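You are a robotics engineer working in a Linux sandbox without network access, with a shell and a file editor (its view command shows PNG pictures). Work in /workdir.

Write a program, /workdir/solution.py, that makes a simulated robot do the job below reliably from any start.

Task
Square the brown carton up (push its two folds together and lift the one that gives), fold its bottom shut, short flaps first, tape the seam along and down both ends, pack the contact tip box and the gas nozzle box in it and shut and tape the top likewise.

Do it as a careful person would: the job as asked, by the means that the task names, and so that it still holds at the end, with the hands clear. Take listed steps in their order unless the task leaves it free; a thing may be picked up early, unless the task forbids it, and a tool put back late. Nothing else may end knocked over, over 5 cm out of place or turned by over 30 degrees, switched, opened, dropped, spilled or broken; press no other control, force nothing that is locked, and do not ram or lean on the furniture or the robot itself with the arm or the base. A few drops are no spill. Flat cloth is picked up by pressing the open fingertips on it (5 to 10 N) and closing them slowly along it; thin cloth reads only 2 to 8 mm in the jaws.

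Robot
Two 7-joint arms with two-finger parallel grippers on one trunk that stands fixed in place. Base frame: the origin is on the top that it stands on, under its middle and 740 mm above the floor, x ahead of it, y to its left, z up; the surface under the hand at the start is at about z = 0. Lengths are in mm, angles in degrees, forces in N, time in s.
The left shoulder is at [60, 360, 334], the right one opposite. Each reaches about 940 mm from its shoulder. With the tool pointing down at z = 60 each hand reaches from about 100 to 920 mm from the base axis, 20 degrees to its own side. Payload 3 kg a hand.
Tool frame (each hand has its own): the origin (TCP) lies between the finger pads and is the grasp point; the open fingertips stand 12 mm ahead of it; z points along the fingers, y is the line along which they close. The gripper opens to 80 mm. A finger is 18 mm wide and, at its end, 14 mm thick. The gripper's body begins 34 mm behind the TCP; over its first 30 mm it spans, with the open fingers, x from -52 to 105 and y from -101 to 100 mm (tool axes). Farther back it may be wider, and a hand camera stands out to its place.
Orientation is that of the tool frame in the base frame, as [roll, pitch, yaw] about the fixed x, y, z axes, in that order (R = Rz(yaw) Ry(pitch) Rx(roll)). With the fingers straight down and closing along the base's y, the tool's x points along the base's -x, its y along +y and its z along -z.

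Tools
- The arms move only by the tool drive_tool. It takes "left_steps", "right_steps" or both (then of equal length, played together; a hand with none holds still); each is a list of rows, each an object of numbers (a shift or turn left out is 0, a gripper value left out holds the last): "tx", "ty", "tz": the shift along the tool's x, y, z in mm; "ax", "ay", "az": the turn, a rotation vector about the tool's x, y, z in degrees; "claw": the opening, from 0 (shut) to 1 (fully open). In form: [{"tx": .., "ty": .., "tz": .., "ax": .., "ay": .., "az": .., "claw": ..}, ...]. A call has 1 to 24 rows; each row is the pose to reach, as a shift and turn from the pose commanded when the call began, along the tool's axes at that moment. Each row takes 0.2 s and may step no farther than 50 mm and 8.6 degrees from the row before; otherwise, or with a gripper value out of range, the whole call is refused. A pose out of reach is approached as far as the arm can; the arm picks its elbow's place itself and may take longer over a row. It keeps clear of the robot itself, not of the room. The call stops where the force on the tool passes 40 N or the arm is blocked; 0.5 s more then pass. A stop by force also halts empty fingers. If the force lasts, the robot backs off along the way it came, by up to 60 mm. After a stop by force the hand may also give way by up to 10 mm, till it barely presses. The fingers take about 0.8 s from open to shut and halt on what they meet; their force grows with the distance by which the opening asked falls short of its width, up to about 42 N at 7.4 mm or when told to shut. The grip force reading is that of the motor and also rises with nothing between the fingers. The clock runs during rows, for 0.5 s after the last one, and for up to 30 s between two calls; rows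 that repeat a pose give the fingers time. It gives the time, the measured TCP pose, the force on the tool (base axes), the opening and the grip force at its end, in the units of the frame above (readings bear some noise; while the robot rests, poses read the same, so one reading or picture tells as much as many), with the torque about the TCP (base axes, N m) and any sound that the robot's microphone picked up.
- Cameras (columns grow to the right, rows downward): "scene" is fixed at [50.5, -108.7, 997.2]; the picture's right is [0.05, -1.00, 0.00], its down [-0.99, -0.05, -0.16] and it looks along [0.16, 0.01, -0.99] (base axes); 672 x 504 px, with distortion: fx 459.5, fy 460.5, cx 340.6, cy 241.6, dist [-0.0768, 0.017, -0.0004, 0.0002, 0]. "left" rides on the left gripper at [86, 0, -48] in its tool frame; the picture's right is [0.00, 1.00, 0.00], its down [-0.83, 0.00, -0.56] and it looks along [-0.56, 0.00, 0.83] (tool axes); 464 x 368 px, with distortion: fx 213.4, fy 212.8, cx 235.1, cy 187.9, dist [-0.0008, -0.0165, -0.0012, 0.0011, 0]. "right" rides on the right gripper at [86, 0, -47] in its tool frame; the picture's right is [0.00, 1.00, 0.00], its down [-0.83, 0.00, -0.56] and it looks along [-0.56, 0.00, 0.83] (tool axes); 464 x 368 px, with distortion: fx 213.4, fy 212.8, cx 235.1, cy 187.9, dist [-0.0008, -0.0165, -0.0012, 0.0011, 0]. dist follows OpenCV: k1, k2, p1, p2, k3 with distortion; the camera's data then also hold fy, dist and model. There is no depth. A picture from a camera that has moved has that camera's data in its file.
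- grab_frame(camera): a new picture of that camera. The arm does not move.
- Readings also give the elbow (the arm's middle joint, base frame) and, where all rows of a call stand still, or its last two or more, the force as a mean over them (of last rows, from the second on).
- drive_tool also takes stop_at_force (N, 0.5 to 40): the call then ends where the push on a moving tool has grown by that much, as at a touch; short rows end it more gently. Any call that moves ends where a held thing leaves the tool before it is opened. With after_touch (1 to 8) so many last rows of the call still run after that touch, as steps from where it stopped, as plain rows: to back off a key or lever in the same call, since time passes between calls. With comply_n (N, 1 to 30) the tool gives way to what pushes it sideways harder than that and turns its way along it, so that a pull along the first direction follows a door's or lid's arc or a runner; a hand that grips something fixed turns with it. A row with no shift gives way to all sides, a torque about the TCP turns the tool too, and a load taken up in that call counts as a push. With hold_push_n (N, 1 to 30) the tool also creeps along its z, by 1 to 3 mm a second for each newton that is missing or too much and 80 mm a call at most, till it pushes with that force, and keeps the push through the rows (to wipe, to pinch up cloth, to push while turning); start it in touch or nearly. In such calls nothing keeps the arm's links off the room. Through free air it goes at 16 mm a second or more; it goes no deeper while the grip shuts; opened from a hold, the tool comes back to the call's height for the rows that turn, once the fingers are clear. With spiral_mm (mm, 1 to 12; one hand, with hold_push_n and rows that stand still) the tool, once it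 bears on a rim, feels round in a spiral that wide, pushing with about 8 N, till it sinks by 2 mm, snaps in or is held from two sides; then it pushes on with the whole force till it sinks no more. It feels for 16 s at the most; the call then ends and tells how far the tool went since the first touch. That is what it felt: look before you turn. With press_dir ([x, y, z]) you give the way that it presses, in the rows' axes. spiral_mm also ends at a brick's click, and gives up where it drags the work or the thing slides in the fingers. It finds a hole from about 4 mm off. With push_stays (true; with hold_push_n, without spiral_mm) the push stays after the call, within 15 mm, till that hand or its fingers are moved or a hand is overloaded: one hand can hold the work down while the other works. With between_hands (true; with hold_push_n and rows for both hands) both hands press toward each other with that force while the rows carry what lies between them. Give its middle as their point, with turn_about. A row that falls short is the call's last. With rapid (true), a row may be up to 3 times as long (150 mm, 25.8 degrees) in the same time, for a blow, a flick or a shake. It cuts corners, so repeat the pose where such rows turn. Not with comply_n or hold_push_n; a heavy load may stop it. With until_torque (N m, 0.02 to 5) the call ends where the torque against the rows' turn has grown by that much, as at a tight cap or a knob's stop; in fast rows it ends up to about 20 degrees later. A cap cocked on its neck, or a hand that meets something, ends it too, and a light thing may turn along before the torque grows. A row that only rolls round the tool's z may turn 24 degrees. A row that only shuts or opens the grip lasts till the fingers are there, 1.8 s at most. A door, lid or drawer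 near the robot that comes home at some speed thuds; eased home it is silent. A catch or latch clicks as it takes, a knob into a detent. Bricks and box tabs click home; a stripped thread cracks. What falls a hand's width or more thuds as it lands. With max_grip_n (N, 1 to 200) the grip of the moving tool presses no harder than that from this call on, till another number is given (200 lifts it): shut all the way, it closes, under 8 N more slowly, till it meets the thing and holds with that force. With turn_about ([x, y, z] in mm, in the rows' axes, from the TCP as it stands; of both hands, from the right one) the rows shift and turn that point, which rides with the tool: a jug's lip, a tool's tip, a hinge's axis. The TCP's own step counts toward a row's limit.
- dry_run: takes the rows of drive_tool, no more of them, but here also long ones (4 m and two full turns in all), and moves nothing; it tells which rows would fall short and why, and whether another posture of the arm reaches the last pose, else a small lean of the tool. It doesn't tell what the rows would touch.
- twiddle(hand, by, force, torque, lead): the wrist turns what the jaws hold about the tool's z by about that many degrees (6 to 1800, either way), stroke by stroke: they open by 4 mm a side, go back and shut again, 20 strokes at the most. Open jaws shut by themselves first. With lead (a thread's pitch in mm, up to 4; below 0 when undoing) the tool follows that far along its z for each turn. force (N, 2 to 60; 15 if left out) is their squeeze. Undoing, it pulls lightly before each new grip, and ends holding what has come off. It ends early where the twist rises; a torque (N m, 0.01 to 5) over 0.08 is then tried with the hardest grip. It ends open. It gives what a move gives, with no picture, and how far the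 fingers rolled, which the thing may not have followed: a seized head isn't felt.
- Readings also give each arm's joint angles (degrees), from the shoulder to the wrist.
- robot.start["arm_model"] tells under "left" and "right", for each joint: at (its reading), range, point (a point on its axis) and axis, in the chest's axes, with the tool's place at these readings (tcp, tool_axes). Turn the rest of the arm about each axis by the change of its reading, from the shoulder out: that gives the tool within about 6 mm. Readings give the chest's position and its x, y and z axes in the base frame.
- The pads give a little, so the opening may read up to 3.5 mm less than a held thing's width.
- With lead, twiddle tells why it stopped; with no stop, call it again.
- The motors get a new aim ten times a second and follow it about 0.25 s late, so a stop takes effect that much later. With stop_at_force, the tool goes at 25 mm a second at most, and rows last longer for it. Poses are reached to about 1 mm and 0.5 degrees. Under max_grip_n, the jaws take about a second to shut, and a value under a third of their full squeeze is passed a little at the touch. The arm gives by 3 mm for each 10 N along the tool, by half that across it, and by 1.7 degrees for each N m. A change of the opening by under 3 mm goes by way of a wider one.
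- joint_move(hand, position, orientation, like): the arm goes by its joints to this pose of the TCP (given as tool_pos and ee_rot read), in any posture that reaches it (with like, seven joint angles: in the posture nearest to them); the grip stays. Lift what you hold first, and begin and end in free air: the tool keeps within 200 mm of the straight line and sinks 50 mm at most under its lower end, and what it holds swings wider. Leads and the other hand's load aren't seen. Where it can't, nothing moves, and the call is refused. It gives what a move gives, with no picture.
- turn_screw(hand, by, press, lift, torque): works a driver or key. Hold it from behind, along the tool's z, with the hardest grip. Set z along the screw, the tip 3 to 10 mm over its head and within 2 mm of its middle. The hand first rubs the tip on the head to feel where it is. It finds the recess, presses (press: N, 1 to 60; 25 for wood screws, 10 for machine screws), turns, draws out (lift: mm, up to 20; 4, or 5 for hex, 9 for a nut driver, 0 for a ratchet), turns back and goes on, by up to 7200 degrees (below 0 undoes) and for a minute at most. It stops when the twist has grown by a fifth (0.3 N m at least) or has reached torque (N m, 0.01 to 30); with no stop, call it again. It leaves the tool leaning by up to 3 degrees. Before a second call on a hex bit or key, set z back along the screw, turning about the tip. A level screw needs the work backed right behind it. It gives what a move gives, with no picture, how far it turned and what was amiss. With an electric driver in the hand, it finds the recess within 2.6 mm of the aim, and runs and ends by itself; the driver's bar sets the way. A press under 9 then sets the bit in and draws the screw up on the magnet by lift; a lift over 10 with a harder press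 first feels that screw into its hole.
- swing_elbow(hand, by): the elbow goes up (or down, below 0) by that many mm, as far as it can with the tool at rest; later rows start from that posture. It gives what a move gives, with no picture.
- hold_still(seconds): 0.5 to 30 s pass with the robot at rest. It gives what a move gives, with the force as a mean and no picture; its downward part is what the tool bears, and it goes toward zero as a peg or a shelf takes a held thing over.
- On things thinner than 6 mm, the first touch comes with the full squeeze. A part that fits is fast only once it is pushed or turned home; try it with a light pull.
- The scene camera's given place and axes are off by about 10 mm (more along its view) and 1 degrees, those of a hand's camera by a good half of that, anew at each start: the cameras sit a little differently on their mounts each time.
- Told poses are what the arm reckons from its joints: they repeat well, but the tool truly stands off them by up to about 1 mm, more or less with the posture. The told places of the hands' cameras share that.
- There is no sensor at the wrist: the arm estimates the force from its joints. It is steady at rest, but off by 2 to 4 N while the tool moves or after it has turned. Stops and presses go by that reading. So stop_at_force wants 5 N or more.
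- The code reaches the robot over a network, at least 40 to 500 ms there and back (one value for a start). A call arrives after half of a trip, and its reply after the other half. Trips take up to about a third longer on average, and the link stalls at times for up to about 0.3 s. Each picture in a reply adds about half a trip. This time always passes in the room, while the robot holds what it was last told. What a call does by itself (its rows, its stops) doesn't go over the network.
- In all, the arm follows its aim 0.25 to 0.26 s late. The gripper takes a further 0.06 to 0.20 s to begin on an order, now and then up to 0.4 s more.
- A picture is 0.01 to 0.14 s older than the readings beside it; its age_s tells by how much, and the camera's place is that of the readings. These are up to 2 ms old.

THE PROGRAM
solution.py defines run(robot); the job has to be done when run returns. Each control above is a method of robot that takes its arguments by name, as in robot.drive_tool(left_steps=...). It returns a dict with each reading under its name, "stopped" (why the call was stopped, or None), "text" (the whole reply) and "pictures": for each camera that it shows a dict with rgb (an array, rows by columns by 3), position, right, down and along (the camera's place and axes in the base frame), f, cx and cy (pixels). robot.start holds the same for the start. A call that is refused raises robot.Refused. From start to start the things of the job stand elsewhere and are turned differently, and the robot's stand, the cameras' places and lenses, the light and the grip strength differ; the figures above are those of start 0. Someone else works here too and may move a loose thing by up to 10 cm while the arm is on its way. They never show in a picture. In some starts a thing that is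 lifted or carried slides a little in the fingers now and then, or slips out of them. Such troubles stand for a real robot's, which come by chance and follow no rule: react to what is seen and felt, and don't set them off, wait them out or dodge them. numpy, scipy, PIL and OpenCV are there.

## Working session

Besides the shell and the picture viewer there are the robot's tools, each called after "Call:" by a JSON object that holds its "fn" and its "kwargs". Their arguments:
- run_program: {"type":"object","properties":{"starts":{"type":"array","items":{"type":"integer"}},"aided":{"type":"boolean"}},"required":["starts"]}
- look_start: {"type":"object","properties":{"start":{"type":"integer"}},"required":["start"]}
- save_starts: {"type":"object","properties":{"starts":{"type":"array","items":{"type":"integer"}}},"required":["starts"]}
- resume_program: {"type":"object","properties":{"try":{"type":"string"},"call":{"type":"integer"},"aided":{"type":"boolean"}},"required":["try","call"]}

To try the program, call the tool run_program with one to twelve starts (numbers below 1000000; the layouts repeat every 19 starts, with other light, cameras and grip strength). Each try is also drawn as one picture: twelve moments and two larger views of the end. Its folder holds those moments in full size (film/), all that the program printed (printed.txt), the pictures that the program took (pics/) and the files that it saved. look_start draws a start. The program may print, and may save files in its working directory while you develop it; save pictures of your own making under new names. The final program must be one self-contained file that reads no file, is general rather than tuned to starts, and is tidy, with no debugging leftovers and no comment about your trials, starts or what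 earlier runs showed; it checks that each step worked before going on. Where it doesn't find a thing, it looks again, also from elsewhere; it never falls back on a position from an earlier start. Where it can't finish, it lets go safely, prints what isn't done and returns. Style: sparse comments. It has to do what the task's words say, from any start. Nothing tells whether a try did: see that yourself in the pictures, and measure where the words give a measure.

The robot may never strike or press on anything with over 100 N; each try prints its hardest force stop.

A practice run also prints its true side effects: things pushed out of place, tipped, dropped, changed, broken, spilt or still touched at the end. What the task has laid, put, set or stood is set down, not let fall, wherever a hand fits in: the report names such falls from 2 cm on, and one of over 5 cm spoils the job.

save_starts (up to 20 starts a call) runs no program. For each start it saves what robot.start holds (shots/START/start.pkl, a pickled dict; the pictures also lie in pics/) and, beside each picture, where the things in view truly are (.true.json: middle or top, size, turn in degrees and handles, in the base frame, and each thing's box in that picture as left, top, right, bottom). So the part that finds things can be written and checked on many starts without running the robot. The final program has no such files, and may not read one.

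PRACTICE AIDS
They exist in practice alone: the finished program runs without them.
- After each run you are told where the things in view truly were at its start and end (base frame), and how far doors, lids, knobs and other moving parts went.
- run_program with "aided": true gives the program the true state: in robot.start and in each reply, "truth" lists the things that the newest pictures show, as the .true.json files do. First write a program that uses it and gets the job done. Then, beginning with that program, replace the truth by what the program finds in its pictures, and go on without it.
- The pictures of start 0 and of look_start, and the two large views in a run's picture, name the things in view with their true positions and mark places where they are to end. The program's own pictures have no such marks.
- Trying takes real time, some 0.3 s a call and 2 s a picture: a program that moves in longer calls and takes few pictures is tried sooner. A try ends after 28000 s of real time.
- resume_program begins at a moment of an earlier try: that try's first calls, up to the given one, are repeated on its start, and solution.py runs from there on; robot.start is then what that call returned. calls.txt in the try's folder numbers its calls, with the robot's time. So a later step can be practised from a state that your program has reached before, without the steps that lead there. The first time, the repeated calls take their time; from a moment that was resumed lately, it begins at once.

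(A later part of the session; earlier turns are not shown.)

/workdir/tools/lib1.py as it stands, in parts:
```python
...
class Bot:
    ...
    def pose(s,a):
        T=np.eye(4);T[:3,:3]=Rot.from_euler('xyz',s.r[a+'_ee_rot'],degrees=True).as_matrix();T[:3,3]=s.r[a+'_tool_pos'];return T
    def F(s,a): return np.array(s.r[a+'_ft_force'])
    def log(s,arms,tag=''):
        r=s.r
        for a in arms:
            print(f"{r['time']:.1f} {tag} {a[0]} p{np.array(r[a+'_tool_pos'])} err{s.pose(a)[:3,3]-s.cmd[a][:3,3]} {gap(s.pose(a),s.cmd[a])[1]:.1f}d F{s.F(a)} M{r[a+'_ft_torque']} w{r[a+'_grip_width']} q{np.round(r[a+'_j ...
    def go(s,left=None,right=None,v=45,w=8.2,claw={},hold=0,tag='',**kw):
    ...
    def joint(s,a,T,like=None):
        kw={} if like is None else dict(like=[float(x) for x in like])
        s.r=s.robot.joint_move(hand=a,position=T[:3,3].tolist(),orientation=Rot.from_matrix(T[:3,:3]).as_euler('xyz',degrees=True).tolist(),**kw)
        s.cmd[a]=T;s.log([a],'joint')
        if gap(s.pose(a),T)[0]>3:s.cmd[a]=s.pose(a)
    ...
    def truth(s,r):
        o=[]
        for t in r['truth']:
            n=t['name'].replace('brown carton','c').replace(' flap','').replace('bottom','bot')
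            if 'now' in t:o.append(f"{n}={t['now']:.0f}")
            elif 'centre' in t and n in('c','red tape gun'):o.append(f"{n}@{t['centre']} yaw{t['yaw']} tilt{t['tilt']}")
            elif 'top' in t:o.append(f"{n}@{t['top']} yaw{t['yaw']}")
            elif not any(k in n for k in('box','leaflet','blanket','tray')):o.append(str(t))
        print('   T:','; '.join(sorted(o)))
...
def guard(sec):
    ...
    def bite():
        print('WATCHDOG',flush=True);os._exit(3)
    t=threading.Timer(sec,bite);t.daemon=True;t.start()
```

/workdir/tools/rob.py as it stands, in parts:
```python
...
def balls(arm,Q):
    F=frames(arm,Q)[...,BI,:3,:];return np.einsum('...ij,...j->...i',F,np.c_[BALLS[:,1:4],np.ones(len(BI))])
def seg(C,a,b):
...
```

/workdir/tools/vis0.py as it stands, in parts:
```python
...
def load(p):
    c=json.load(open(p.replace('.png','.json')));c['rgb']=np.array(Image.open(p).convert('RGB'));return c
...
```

```bash
mkdir -p /workdir/src; cd /workdir; cat > src/a_motion.py <<'E'
import numpy as np
import cv2
from scipy.optimize import least_squares
from scipy.spatial.transform import Rotation

inv = np.linalg.inv
ARMS = ('left', 'right')
SIDE = {'left': 1, 'right': -1}
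OTHER = {'left': 'right', 'right': 'left'}


class Trouble(Exception):
    pass


# ---------------------------------------------------------------- poses

def tr(x=0, y=0, z=0):
    T = np.eye(4)
    T[:3, 3] = x if np.ndim(x) else (x, y, z)
    return T


def rot(vec):
    T = np.eye(4)
    T[:3, :3] = Rotation.from_rotvec(vec, degrees=True).as_matrix()
    return T


def rx(a):
    return rot([a, 0, 0])


def ry(a):
    return rot([0, a, 0])


def rz(a):
    return rot([0, 0, a])


def sin(a):
    return np.sin(np.radians(a))


def cos(a):
    return np.cos(np.radians(a))


def wrap(a, period=360):
    return (a + period / 2) % period - period / 2


def heading(T):
    return np.degrees(np.arctan2(T[1, 0], T[0, 0]))


def place(x, y, yaw):
    return tr(x, y, 0) @ rz(yaw)


def carry(T, points):
    return np.asarray(points, float) @ T[:3, :3].T + T[:3, 3]


def down(p, yaw, tilt=0, at=(0, 0, 0)):
    """Fingers down, camera facing yaw, hand leaning that way by tilt, tool point `at` on p."""
    return tr(p) @ rz(yaw) @ ry(180 + tilt) @ tr(-np.array(at, float))


def turn_of(T):
    return Rotation.from_matrix(T[:3, :3]).as_rotvec(degrees=True)


def gap(A, B):
    return np.linalg.norm(A[:3, 3] - B[:3, 3]), np.linalg.norm(turn_of(inv(A) @ B))


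def mix(A, B, s):
    T = A @ rot(turn_of(inv(A) @ B) * s)
    T[:3, 3] = A[:3, 3] + (B[:3, 3] - A[:3, 3]) * s
    return T


def rows_of(ways, step, turn):
    """Cuts the arms' waypoint lists into synchronous rows; the first waypoint is left out."""
    n = max(map(len, ways.values()))
    ways = {a: w + w[-1:] * (n - len(w)) for a, w in ways.items()}
    rows = {a: [] for a in ways}
    for i in range(n - 1):
        gaps = [gap(w[i], w[i + 1]) for w in ways.values()]
        m = 1 + int(max(max(d / step, t / turn) for d, t in gaps) - 1e-6)
        for a, w in ways.items():
            rows[a] += [mix(w[i], w[i + 1], k / m) for k in range(1, m + 1)]
    return rows


# ---------------------------------------------------------------- kinematics

LOW = np.array([-164, -99, -164, 6, -164, -33, -209.])
HIGH = np.array([164, 99, 164, 174, 164, 179, 119.])
LINKS = ((0, 334, 0), (0, 0, -1), (0, 316, 1), (82.5, 0, 1), (-82.5, 384, -1), (0, 0, 1), (88, 0, 1))
FLANGE = tr(0, 0, 207) @ rz(180)


def shoulder(arm):
    return np.array([60, 360 * SIDE[arm], 334.])


def senses(arm):
    m = -SIDE[arm]
    return np.array([m, 1, m, -1, m, -1, m])


def frames(arm, Q):
    """The seven joint frames and the tool frame, for any stack of joint readings."""
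    q = np.radians(Q) * senses(arm) + [0, 0, 0, 0, 0, np.pi, 0]
    T, out = tr(60, 360 * SIDE[arm], 0), []
    for i, (a, d, sa) in enumerate(LINKS):
        c, s, ca = np.cos(q[..., i]), np.sin(q[..., i]), 1 - abs(sa)
        A = np.zeros(q.shape[:-1] + (4, 4))
        A[..., 0, 0], A[..., 0, 1], A[..., 0, 3] = c, -s, a
        A[..., 1, 0], A[..., 1, 1], A[..., 1, 2], A[..., 1, 3] = s * ca, c * ca, -sa, -d * sa
        A[..., 2, 0], A[..., 2, 1], A[..., 2, 2], A[..., 2, 3] = s * sa, c * sa, ca, d * ca
        A[..., 3, 3] = 1
        T = T @ A
        out.append(T)
    return np.stack(out + [T @ FLANGE], -3)


def postures(arm, T, step=6):
    """All joint solutions for a tool pose, sampled over the last joint."""
    m = -SIDE[arm]
    t = np.radians(np.arange(LOW[6] + 3, HIGH[6], step) * m)
    z7 = T[:3, 2]
    x6 = np.outer(np.sin(t), T[:3, 1]) - np.outer(np.cos(t), T[:3, 0])
    D = shoulder(arm) - (T[:3, 3] - 207 * z7 - 88 * x6)
    upper, fore = np.hypot(316, 82.5), np.hypot(384, 82.5)
    out = []
    with np.errstate(invalid='ignore', divide='ignore'):
        inner = np.arccos((upper ** 2 + fore ** 2 - (D * D).sum(1)) / (2 * upper * fore))
        q4 = np.pi + np.arctan2(82.5, 316) + np.arctan2(82.5, 384) - inner
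        c4, s4 = np.cos(q4)[:, None], np.sin(q4)[:, None]
        u, w = 82.5 - 82.5 * c4 + 316 * s4, 384 + 316 * c4 + 82.5 * s4
        dx, dy = (D * x6).sum(1), -D @ z7
        for wrist in (1, -1):
            q6 = np.arctan2(dx, dy) + wrist * np.arccos(-w[:, 0] / np.hypot(dx, dy))
            c6, s6 = np.cos(q6)[:, None], np.sin(q6)[:, None]
            z5, x5 = s6 * x6 - c6 * z7, c6 * x6 + s6 * z7
            x4 = (D + w * z5) / u
            q5 = np.arctan2(-(x4 * np.cross(z5, x5)).sum(1), (x4 * x5).sum(1))
            z3, x3 = c4 * z5 - s4 * x4, c4 * x4 + s4 * z5
            for lean in (1, -1):
                q1 = np.arctan2(lean * z3[:, 1], lean * z3[:, 0])
                q2 = lean * np.arccos(np.clip(z3[:, 2], -1, 1))
                z2 = np.stack([-np.sin(q1), np.cos(q1), 0 * q1], 1)
                q3 = np.arctan2((x3 * z2).sum(1), (x3 * np.cross(z2, z3)).sum(1))
                j6 = (1.5 * np.pi - q6) % (2 * np.pi) - np.pi / 2
                out.append(np.degrees(np.stack([q1 * m, q2, q3 * m, q4, q5 * m, j6, t * m], 1)))
    Q = np.concatenate(out)
    return Q[((Q >= LOW) & (Q <= HIGH)).all(1)]


def track(arm, Q, path):
    """How the joints follow a tool path from each posture in Q: (postures, rows, 7)."""
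    Q, out = np.array(Q, float, ndmin=2), []
    for T in path:
        for _ in range(2):
            F = frames(arm, Q)
            axes = F[:, :7, :3, 2] * senses(arm)[:, None]
            Jt = np.concatenate([np.cross(axes, F[:, 7:, :3, 3] - F[:, :7, :3, 3]) / 1000, axes], -1)
            miss = Rotation.from_matrix(T[:3, :3] @ np.swapaxes(F[:, 7, :3, :3], 1, 2)).as_rotvec()
            e = np.c_[(T[:3, 3] - F[:, 7, :3, 3]) / 1000, miss]
            step = Jt @ np.linalg.solve(np.swapaxes(Jt, 1, 2) @ Jt + 1e-5 * np.eye(6), e[..., None])
            Q = Q + np.degrees(step[..., 0])
        out.append(Q)
    return np.stack(out, 1)


def leeway(Q):
    return np.minimum(Q - LOW, HIGH - Q).min(-1)


# Spheres on the links: frame, centre, radius. Those from HAND on make up the gripper.
BALLS = np.array(
    [(2, 0, 0, -230, 62), (2, 0, 0, -160, 62), (2, 0, 0, -90, 62), (2, 30, 20, -30, 62), (3, 0, 0, -40, 60),
     (3, 0, 0, 40, 60), (3, -60, 60, 10, 60), (4, 0, 0, -280, 60), (4, 0, 10, -220, 58), (4, 0, 55, -165, 40),
     (4, 0, 80, -110, 36), (4, 0, 90, -55, 38), (4, 0, 75, 0, 52), (5, 0, 0, 0, 52), (5, 45, 0, 5, 50),
     (6, 0, 0, -36, 48), (6, 0, 0, 10, 50), (6, 0, 0, 60, 46), (7, 0, 0, -112, 42), (7, -58, 0, -124, 30)]
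    + [(7, 0, y, -62, 31) for y in (-72, -36, 0, 36, 72)]
    + [(7, -38, 0, -62, 21), (7, 90, 0, -58, 20), (7, 55, 0, -84, 14), (7, 0, 47, -6, 18), (7, 0, -47, -6, 18)], float)
HAND = 18


def balls(arm, Q, load=()):
    B = np.vstack([BALLS] + [(7, *b) for b in load])
    F = frames(arm, Q)[..., B[:, 0].astype(int), :3, :]
    return np.einsum('...ij,...j->...i', F, np.c_[B[:, 1:4], np.ones(len(B))]), B[:, 4]


def to_segment(C, a, b):
    a = np.array(a, float)
    d = np.array(b) - a
    t = np.clip((C - a) @ d / (d @ d + 1e-9), 0, 1)
    return np.linalg.norm(C - a - t[..., None] * d, axis=-1)


def to_box(C, T, half):
    q = np.abs((C - T[:3, 3]) @ T[:3, :3]) - half
    return np.linalg.norm(np.maximum(q, 0), axis=-1) + np.minimum(q.max(-1), 0)


def apart(C, R, D, S):
    """Least distance between two sets of spheres."""
    d2 = (C * C).sum(-1)[..., :, None] + (D * D).sum(-1)[..., None, :] - 2 * C @ np.swapaxes(D, -1, -2)
    return (np.sqrt(np.maximum(d2, 0)) - R[:, None] - S).min((-1, -2))
E
cat > src/b_arms.py <<'E'
# ---------------------------------------------------------------- moving

class Arms:
    """Plans and makes the moves. `room` and `things` are the boxes to keep clear of."""

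    def __init__(self, robot):
        self.robot, self.now = robot, robot.start
        self.aim = {a: self.pose(a) for a in ARMS}
        self.load = {a: [] for a in ARMS}
        self.room, self.things = {}, {}
        self.bounds = np.array([[-300, -700], [740, 700.]])
        self.rng = np.random.default_rng(0)

    def pose(self, arm):
        T = tr(self.now[arm + '_tool_pos'])
        T[:3, :3] = Rotation.from_euler('xyz', self.now[arm + '_ee_rot'], degrees=True).as_matrix()
        return T

    def joints(self, arm):
        return np.array(self.now[arm + '_joint angles'], float)

    def force(self, arm):
        return np.array(self.now[arm + '_ft_force'], float)

    def width(self, arm):
        return self.now[arm + '_grip_width']

    def lag(self, arm):
        """How far the tool is held back from its aim (base axes)."""
        return self.pose(arm)[:3, 3] - self.aim[arm][:3, 3]

    def clearance(self, arm, Q, working=False, other=True):
        """Least distance to everything else; a working hand may touch the table and the things."""
        C, R = balls(arm, Q, self.load[arm])
        n = HAND if working else len(R)
        sh, across = shoulder(arm), shoulder(OTHER[arm])
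        d = np.minimum(to_segment(C, across * [1, 1, 0], across) - 85, to_segment(C, (0, 0, 0), (0, 0, 100)) - 50)
        d = np.minimum(d, to_segment(C, (0, 0, 100), (-250, 0, 1000)) - 25)
        d = np.minimum(d, np.minimum(C[..., :2] - self.bounds[0], self.bounds[1] - C[..., :2]).min(-1))
        for box in self.room.values():
            d = np.minimum(d, to_box(C, *box))
        d[..., 9:] = np.minimum(d[..., 9:], to_segment(C[..., 9:, :], sh * [1, 1, 0], sh) - 70)
        d[..., :n] = np.minimum(d[..., :n], C[..., :n, 2])
        for box in self.things.values():
            d[..., :n] = np.minimum(d[..., :n], to_box(C[..., :n, :], *box))
        d = np.minimum((d - R).min(-1), apart(C[..., 13:, :], R[13:], C[..., :3, :], R[:3]))
        if other:
            d = np.minimum(d, apart(C, R, *balls(OTHER[arm], self.joints(OTHER[arm]), self.load[OTHER[arm]])))
        return d

    def merit(self, arm, P, other):
        """Worst of joint leeway (degrees) and clearance (in 2 mm) along tracked paths."""
        jump = np.abs(np.diff(P, axis=1, prepend=P[:, :1])).max((1, 2))
        return np.minimum(np.minimum(leeway(P).min(1), 35 - jump), self.clearance(arm, P, True, other).min(1) / 2)

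    def options(self, arm, path, other):
        """Joint paths along a tool path, the best first."""
        Q = postures(arm, path[0])
        if len(Q):
            Q = Q[(leeway(Q) > 1) & (self.clearance(arm, Q, True, other) > -20)]
        q = self.joints(arm)
        d, t = gap(self.aim[arm], path[0])
        if d < 400 and t < 120:
            lead = track(arm, q, rows_of({arm: [self.aim[arm], path[0]]}, 30, 8)[arm])
            if leeway(lead).min() > 1:
                Q = np.vstack([Q, lead[:, -1]])
        if not len(Q):
            return np.zeros(0), np.zeros((0, len(path), 7))
        P = track(arm, Q, path)
        merit = self.merit(arm, P, other)
        value = np.minimum(merit, 12 + merit / 10) - np.abs(P[:, 0] - q).max(1) / 90
        order = np.argsort(-value)[:40]
        return value[order] + 1, P[order]

    def choose(self, ways):
        """The postures from which the arms can best follow these ways together, and their worth."""
        rows = rows_of({a: w[:1] + w for a, w in ways.items()}, 30, 9)
        found = {a: self.options(a, rows[a], len(ways) == 1) for a in ways}
        if not all(len(v) for v, _ in found.values()):
            return -99, None
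        if len(ways) == 1:
            (arm, (value, P)), = found.items()
            return value[0], {arm: P[0]}
        (lv, LP), (rv, RP) = found['left'], found['right']
        (LC, LR), (RC, RR) = balls('left', LP, self.load['left']), balls('right', RP, self.load['right'])
        best = (-99, 0, 0)
        for i in range(len(lv)):
            if lv[i] + 3 < best[0]:
                break
            room = apart(LC[i], LR, RC, RR).min(1) / 2 + 2
            value = np.minimum(np.minimum(rv, lv[i]), room) + (np.minimum(rv, 14) + min(lv[i], 14)) / 10
            best = max(best, (value.max(), i, value.argmax()))
        return best[0] - 1, {'left': LP[best[1]], 'right': RP[best[2]]}

    def free(self, arm, A, B, ends):
        """Whether the straight joint moves from A to B stay clear; less is asked near the two ends."""
        A, B = np.broadcast_arrays(np.array(A, ndmin=2), np.array(B, ndmin=2))
        n = int(np.abs(A - B).max() / 5) + 2
        L = A[:, None] + (B - A)[:, None] * np.linspace(0, 1, n)[:, None]
        need = np.full(L.shape[:2], 30.)
        for q, have in ends:
            need = np.minimum(need, have - 3 + np.abs(L - q).max(-1) / 2)
        return (self.clearance(arm, L) >= need).all(1)

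    def route(self, arm, goal):
        start = self.joints(arm)
        ends = [(q, self.clearance(arm, q)) for q in (start, goal)]
        if self.free(arm, start, goal, ends)[0]:
            return [start, goal]
        weight = np.array([1, 1.5, 1, 1.5, .5, .5, .3])
        trees = [[[start]], [[goal]]]
        for spread in (20, 35, 35, 50, 50, 70, 70, 70):
            for tree in trees:
                roots = [tree[i * (i % 3 > 0)] for i in self.rng.integers(len(tree), size=120)]
                A = np.array([r[-1] for r in roots])
                B = np.clip(A + self.rng.uniform(-1, 1, A.shape) * spread / weight.clip(.6), LOW + 8, HIGH - 8)
                tree += [r + [b] for r, b, ok in zip(roots, B, self.free(arm, A, B, ends)) if ok]
            tips = [np.array([r[-1] for r in tree]) for tree in trees]
            cost = [np.array([np.linalg.norm(np.diff(r, axis=0) * weight, axis=1).sum() for r in t]) for t in trees]
            total = cost[0][:, None] + cost[1] + np.linalg.norm((tips[0][:, None] - tips[1]) * weight, axis=-1)
            total *= self.rng.uniform(1, 1 + spread / 100, total.shape)
            I, J = np.unravel_index(np.argsort(total, axis=None)[:150], total.shape)
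            ok = self.free(arm, tips[0][I], tips[1][J], ends)
            if ok.any():
                way, short = trees[0][I[ok.argmax()]] + trees[1][J[ok.argmax()]][::-1], [start]
                while len(way) > 1:
                    seen = self.free(arm, way[0], way[1:], ends)
                    way = way[1 + max(np.flatnonzero(seen), default=0):]
                    short.append(way[0])
                return short
        return None

    def swing(self, arm, A, B):
        """One straight joint move, in pieces that keep the tool near its straight line."""
        P = frames(arm, A + (B - A) * np.linspace(0, 1, 12)[:, None])[:, 7]
        p = P[:, :3, 3]
        if to_segment(p, p[0], p[-1]).max() > 150 or min(p[0, 2], p[-1, 2]) - p[:, 2].min() > 35:
            self.swing(arm, A, (A + B) / 2)
            return self.swing(arm, (A + B) / 2, B)
        angles = Rotation.from_matrix(P[-1, :3, :3]).as_euler('xyz', degrees=True)
        self.now = self.robot.joint_move(hand=arm, position=p[-1].tolist(), orientation=angles.tolist(),
                                         like=B.tolist())
        self.aim[arm] = P[-1] if gap(P[-1], self.pose(arm))[0] < 4 else self.pose(arm)

    def reach(self, arm, goal):
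        """Takes the arm to a posture through free air."""
        for _ in range(4):
            if np.abs(self.joints(arm) - goal).max() < 1:
                return True
            way = self.route(arm, goal)
            if way is None:
                return False
            try:
                for B in way[1:]:
                    self.swing(arm, self.joints(arm), B)
                    if self.now['stopped']:
                        raise Trouble(f'the {arm} arm ran into something')
                    if np.abs(self.joints(arm) - B).max() > 15:
                        break
                else:
                    return True
            except self.robot.Refused:
                continue
        return False

    def enter(self, least=0, **ways):
        """Brings the arms to the start of these ways, in postures that can follow them to the end."""
        worth, plan = self.choose(ways)
        if worth < least:
            raise Trouble('the arms cannot follow the planned move')
        todo = list(plan)
        for arm in todo + todo[:1]:
            if arm in todo and self.reach(arm, plan[arm][0]):
                todo.remove(arm)
        if todo:
            raise Trouble(f'no free way for the {todo[0]} arm')

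    def drive(self, step=40, turn=8, claw=None, dwell=0, **more):
        """Drives left= and/or right= through their waypoints; False if stopped on the way."""
        ways = {a: more.pop(a) for a in ARMS if a in more}
        rows = rows_of({a: [self.aim[a]] + (w if isinstance(w, list) else [w]) for a, w in ways.items()}, step, turn)
        rows = {a: r + r[-1:] * dwell for a, r in rows.items()}
        for i in range(0, max(map(len, rows.values())), 24):
            steps = {}
            for a, r in rows.items():
                moves = [inv(self.aim[a]) @ T for T in r[i:i + 24]]
                grip = {} if claw is None else {'claw': claw / 80}
                steps[a + '_steps'] = [dict(zip(('tx', 'ty', 'tz', 'ax', 'ay', 'az'),
                                                np.r_[D[:3, 3], turn_of(D)].tolist()), **grip) for D in moves]
            self.now = self.robot.drive_tool(**steps, **more)
            for a, r in rows.items():
                self.aim[a] = r[i:i + 24][-1]
            if self.now['stopped'] or any(gap(self.pose(a), self.aim[a])[0] > 20 for a in rows):
                self.aim.update({a: self.pose(a) for a in rows})
                return False
        return True

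    def grip(self, arm, width, **more):
        self.drive(claw=width, **{arm: self.aim[arm]}, **more)
        return self.width(arm)
E
cat > tools/dev.py <<'E'
"""dev harness: loads src/*.py into one namespace, adds logging and truth"""
import sys,glob,os,time,threading,pickle
for _f in sorted(glob.glob('/workdir/src/[a-z]_*.py')): exec(compile(open(_f).read(),_f,'exec'))
np.set_printoptions(precision=1,suppress=True,linewidth=200)
def guard(sec):
    def bite(): print('WATCHDOG',flush=True);os._exit(3)
    t=threading.Timer(sec,bite);t.daemon=True;t.start()
def log(s,arms,tag=''):
    r=s.now
    for a in arms:
        print(f"{r['time']:.0f} {tag}{a[0]} p{np.round(r[a+'_tool_pos']).astype(int)} lag{s.lag(a)} {gap(s.pose(a),s.aim[a])[1]:.1f}d F{np.round(s.force(a)).astype(int)} w{s.width(a):.0f} q{np.round(s.joints(a)).astype(int)}",(r['stopped'] or '')[:95],*[f'{k}:{v}' for k,v in r.items() if not k.startswith(('left','right','chest','time','text','stop','truth','pictures'))])
def patch():
    d0=Arms.drive;s0=Arms.swing;c0=Arms.choose
    def drive(s,*a,**k):
        ok=d0(s,*a,**k);log(s,[x for x in ARMS if x in k],'' if ok else 'FAIL ');return ok
    def swing(s,arm,A,B):
        try:s0(s,arm,A,B)
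        except s.robot.Refused as e:print('REFUSED',B.round(),e);raise
        if np.abs(s.joints(arm)-B).max()>8 or s.now['stopped']:log(s,[arm],f'swing want{B.round()} ')
    def choose(s,ways):
        t=time.time();w,P=c0(s,ways)
        print('  choose %.0f'%w,*([] if P is None else [f"{a[0]}{p[0].round().astype(int)} m{leeway(p).min():.0f} c{s.clearance(a,p,True,len(P)==1).min():.0f}" for a,p in P.items()]),'%.1fs'%(time.time()-t));return w,P
    Arms.drive,Arms.swing,Arms.choose=drive,swing,choose
class Truth:
    def __init__(s,robot):s.robot=robot;s.t={}
    def __call__(s,*cams,show=True):
        new={}
        for c in cams or('scene',):
            r=s.robot.grab_frame(camera=c)
            new.update({t['name'].replace('brown carton','c').replace(' flap','').replace('bottom','bot'):t for t in r.get('truth',[])})
        s.t=new
        if show:
            o=[f"{n[2:]}={t['now']:.0f}" for n,t in sorted(new.items()) if 'now' in t and(abs(t['now'])>.6) and n not in('c back wall','c right wall')]
            K=s.K()
            if K is not None:o.append(f"K{K[:3,3].round()} x{K[:3,0].round(2).tolist()} y{K[:3,1].round(2).tolist()}")
            o+=[str(t) for n,t in new.items() if 'tape' in n and 'gun' not in n]
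            print('   T:','; '.join(o))
        return new
    def K(s):
        """square carton's frame (centre of the walls) from the parts in view"""
        M={'c':(0,0,-72),'c back wall':(0,0,72),'c left wall':(-102,0,0),'c right wall':(102,0,0)};A=[];B=[]
        for n,p in M.items():
            if n in s.t:A.append(p);B.append(s.t[n]['centre'])
        for w,p in(('front',(0,45.5,-72)),('back',(0,45.5,72)),('left',(-102,41.5,0)),('right',(102,41.5,0))):
            for e,k in(('top',1),('bot',-1)):
                if f'c {w} {e}' in s.t:A.append(np.array(p)*[1,k,1]);B.append(s.t[f'c {w} {e}']['pivot'])
        if len(A)<3:return None
        A=np.array(A,float);B=np.array(B,float);R=Rotation.align_vectors(B-B.mean(0),A-A.mean(0))[0].as_matrix()
        T=np.eye(4);T[:3,:3]=R;T[:3,3]=B.mean(0)-R@A.mean(0);return T
class Fake:
    """kinematic stand-in for the robot"""
    class Refused(Exception):pass
    def __init__(s,n=7):
        s.start=pickle.load(open(f'/workdir/shots/{n}/start.pkl','rb'));s.q={a:np.array(s.start[a+'_joint angles'],float) for a in ARMS};s.t=0;s.w={a:80 for a in ARMS}
        s.T={a:frames(a,s.q[a])[7] for a in ARMS};s.start={**s.start,**s.out()}
    def out(s):
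        r={'time':s.t,'stopped':None}
        for a in ARMS:
            T=frames(a,s.q[a])[7];r.update({a+'_tool_pos':T[:3,3],a+'_ee_rot':Rotation.from_matrix(T[:3,:3]).as_euler('xyz',degrees=True),a+'_joint angles':s.q[a],a+'_ft_force':[0,0,0],a+'_grip_width':s.w[a]})
        return r
    def joint_move(s,hand,position,orientation,like):
        s.t+=1.2+np.abs(s.q[hand]-like).max()/45;s.q[hand]=np.array(like);s.T[hand]=frames(hand,s.q[hand])[7];return s.out()
    def drive_tool(s,**k):
        for a in ARMS:
            rows=k.get(a+'_steps')
            if rows:
                path=[s.T[a]@tr(d['tx'],d['ty'],d['tz'])@rot([d['ax'],d['ay'],d['az']]) for d in rows];P=track(a,s.q[a],path)[0]
                if leeway(P).min()<1:print('!!! LIMIT',a,P[leeway(P).argmin()].round())
                s.q[a]=P[-1];s.T[a]=path[-1];n=len(rows)
                if 'claw' in rows[-1]:s.w[a]=rows[-1]['claw']*80
        s.t+=.7+.2*n;return s.out()
    def grab_frame(s,camera):return {}
    def hold_still(s,seconds):return s.out()
E
echo ok
```

```text
ok
```

```bash
cd /workdir; ls; wc -l src/*.py tools/*.py
```

```text
pics
runs
shots
solution.py
src
start0
tools
v
  216 src/a_motion.py
  200 src/b_arms.py
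    8 tools/chk.py
   73 tools/dev.py
   70 tools/kin.py
   14 tools/last.py
   14 tools/lib0.py
   88 tools/lib1.py
   16 tools/mont.py
   45 tools/plan.py
   47 tools/rob.py
   27 tools/vis0.py
  818 total
```

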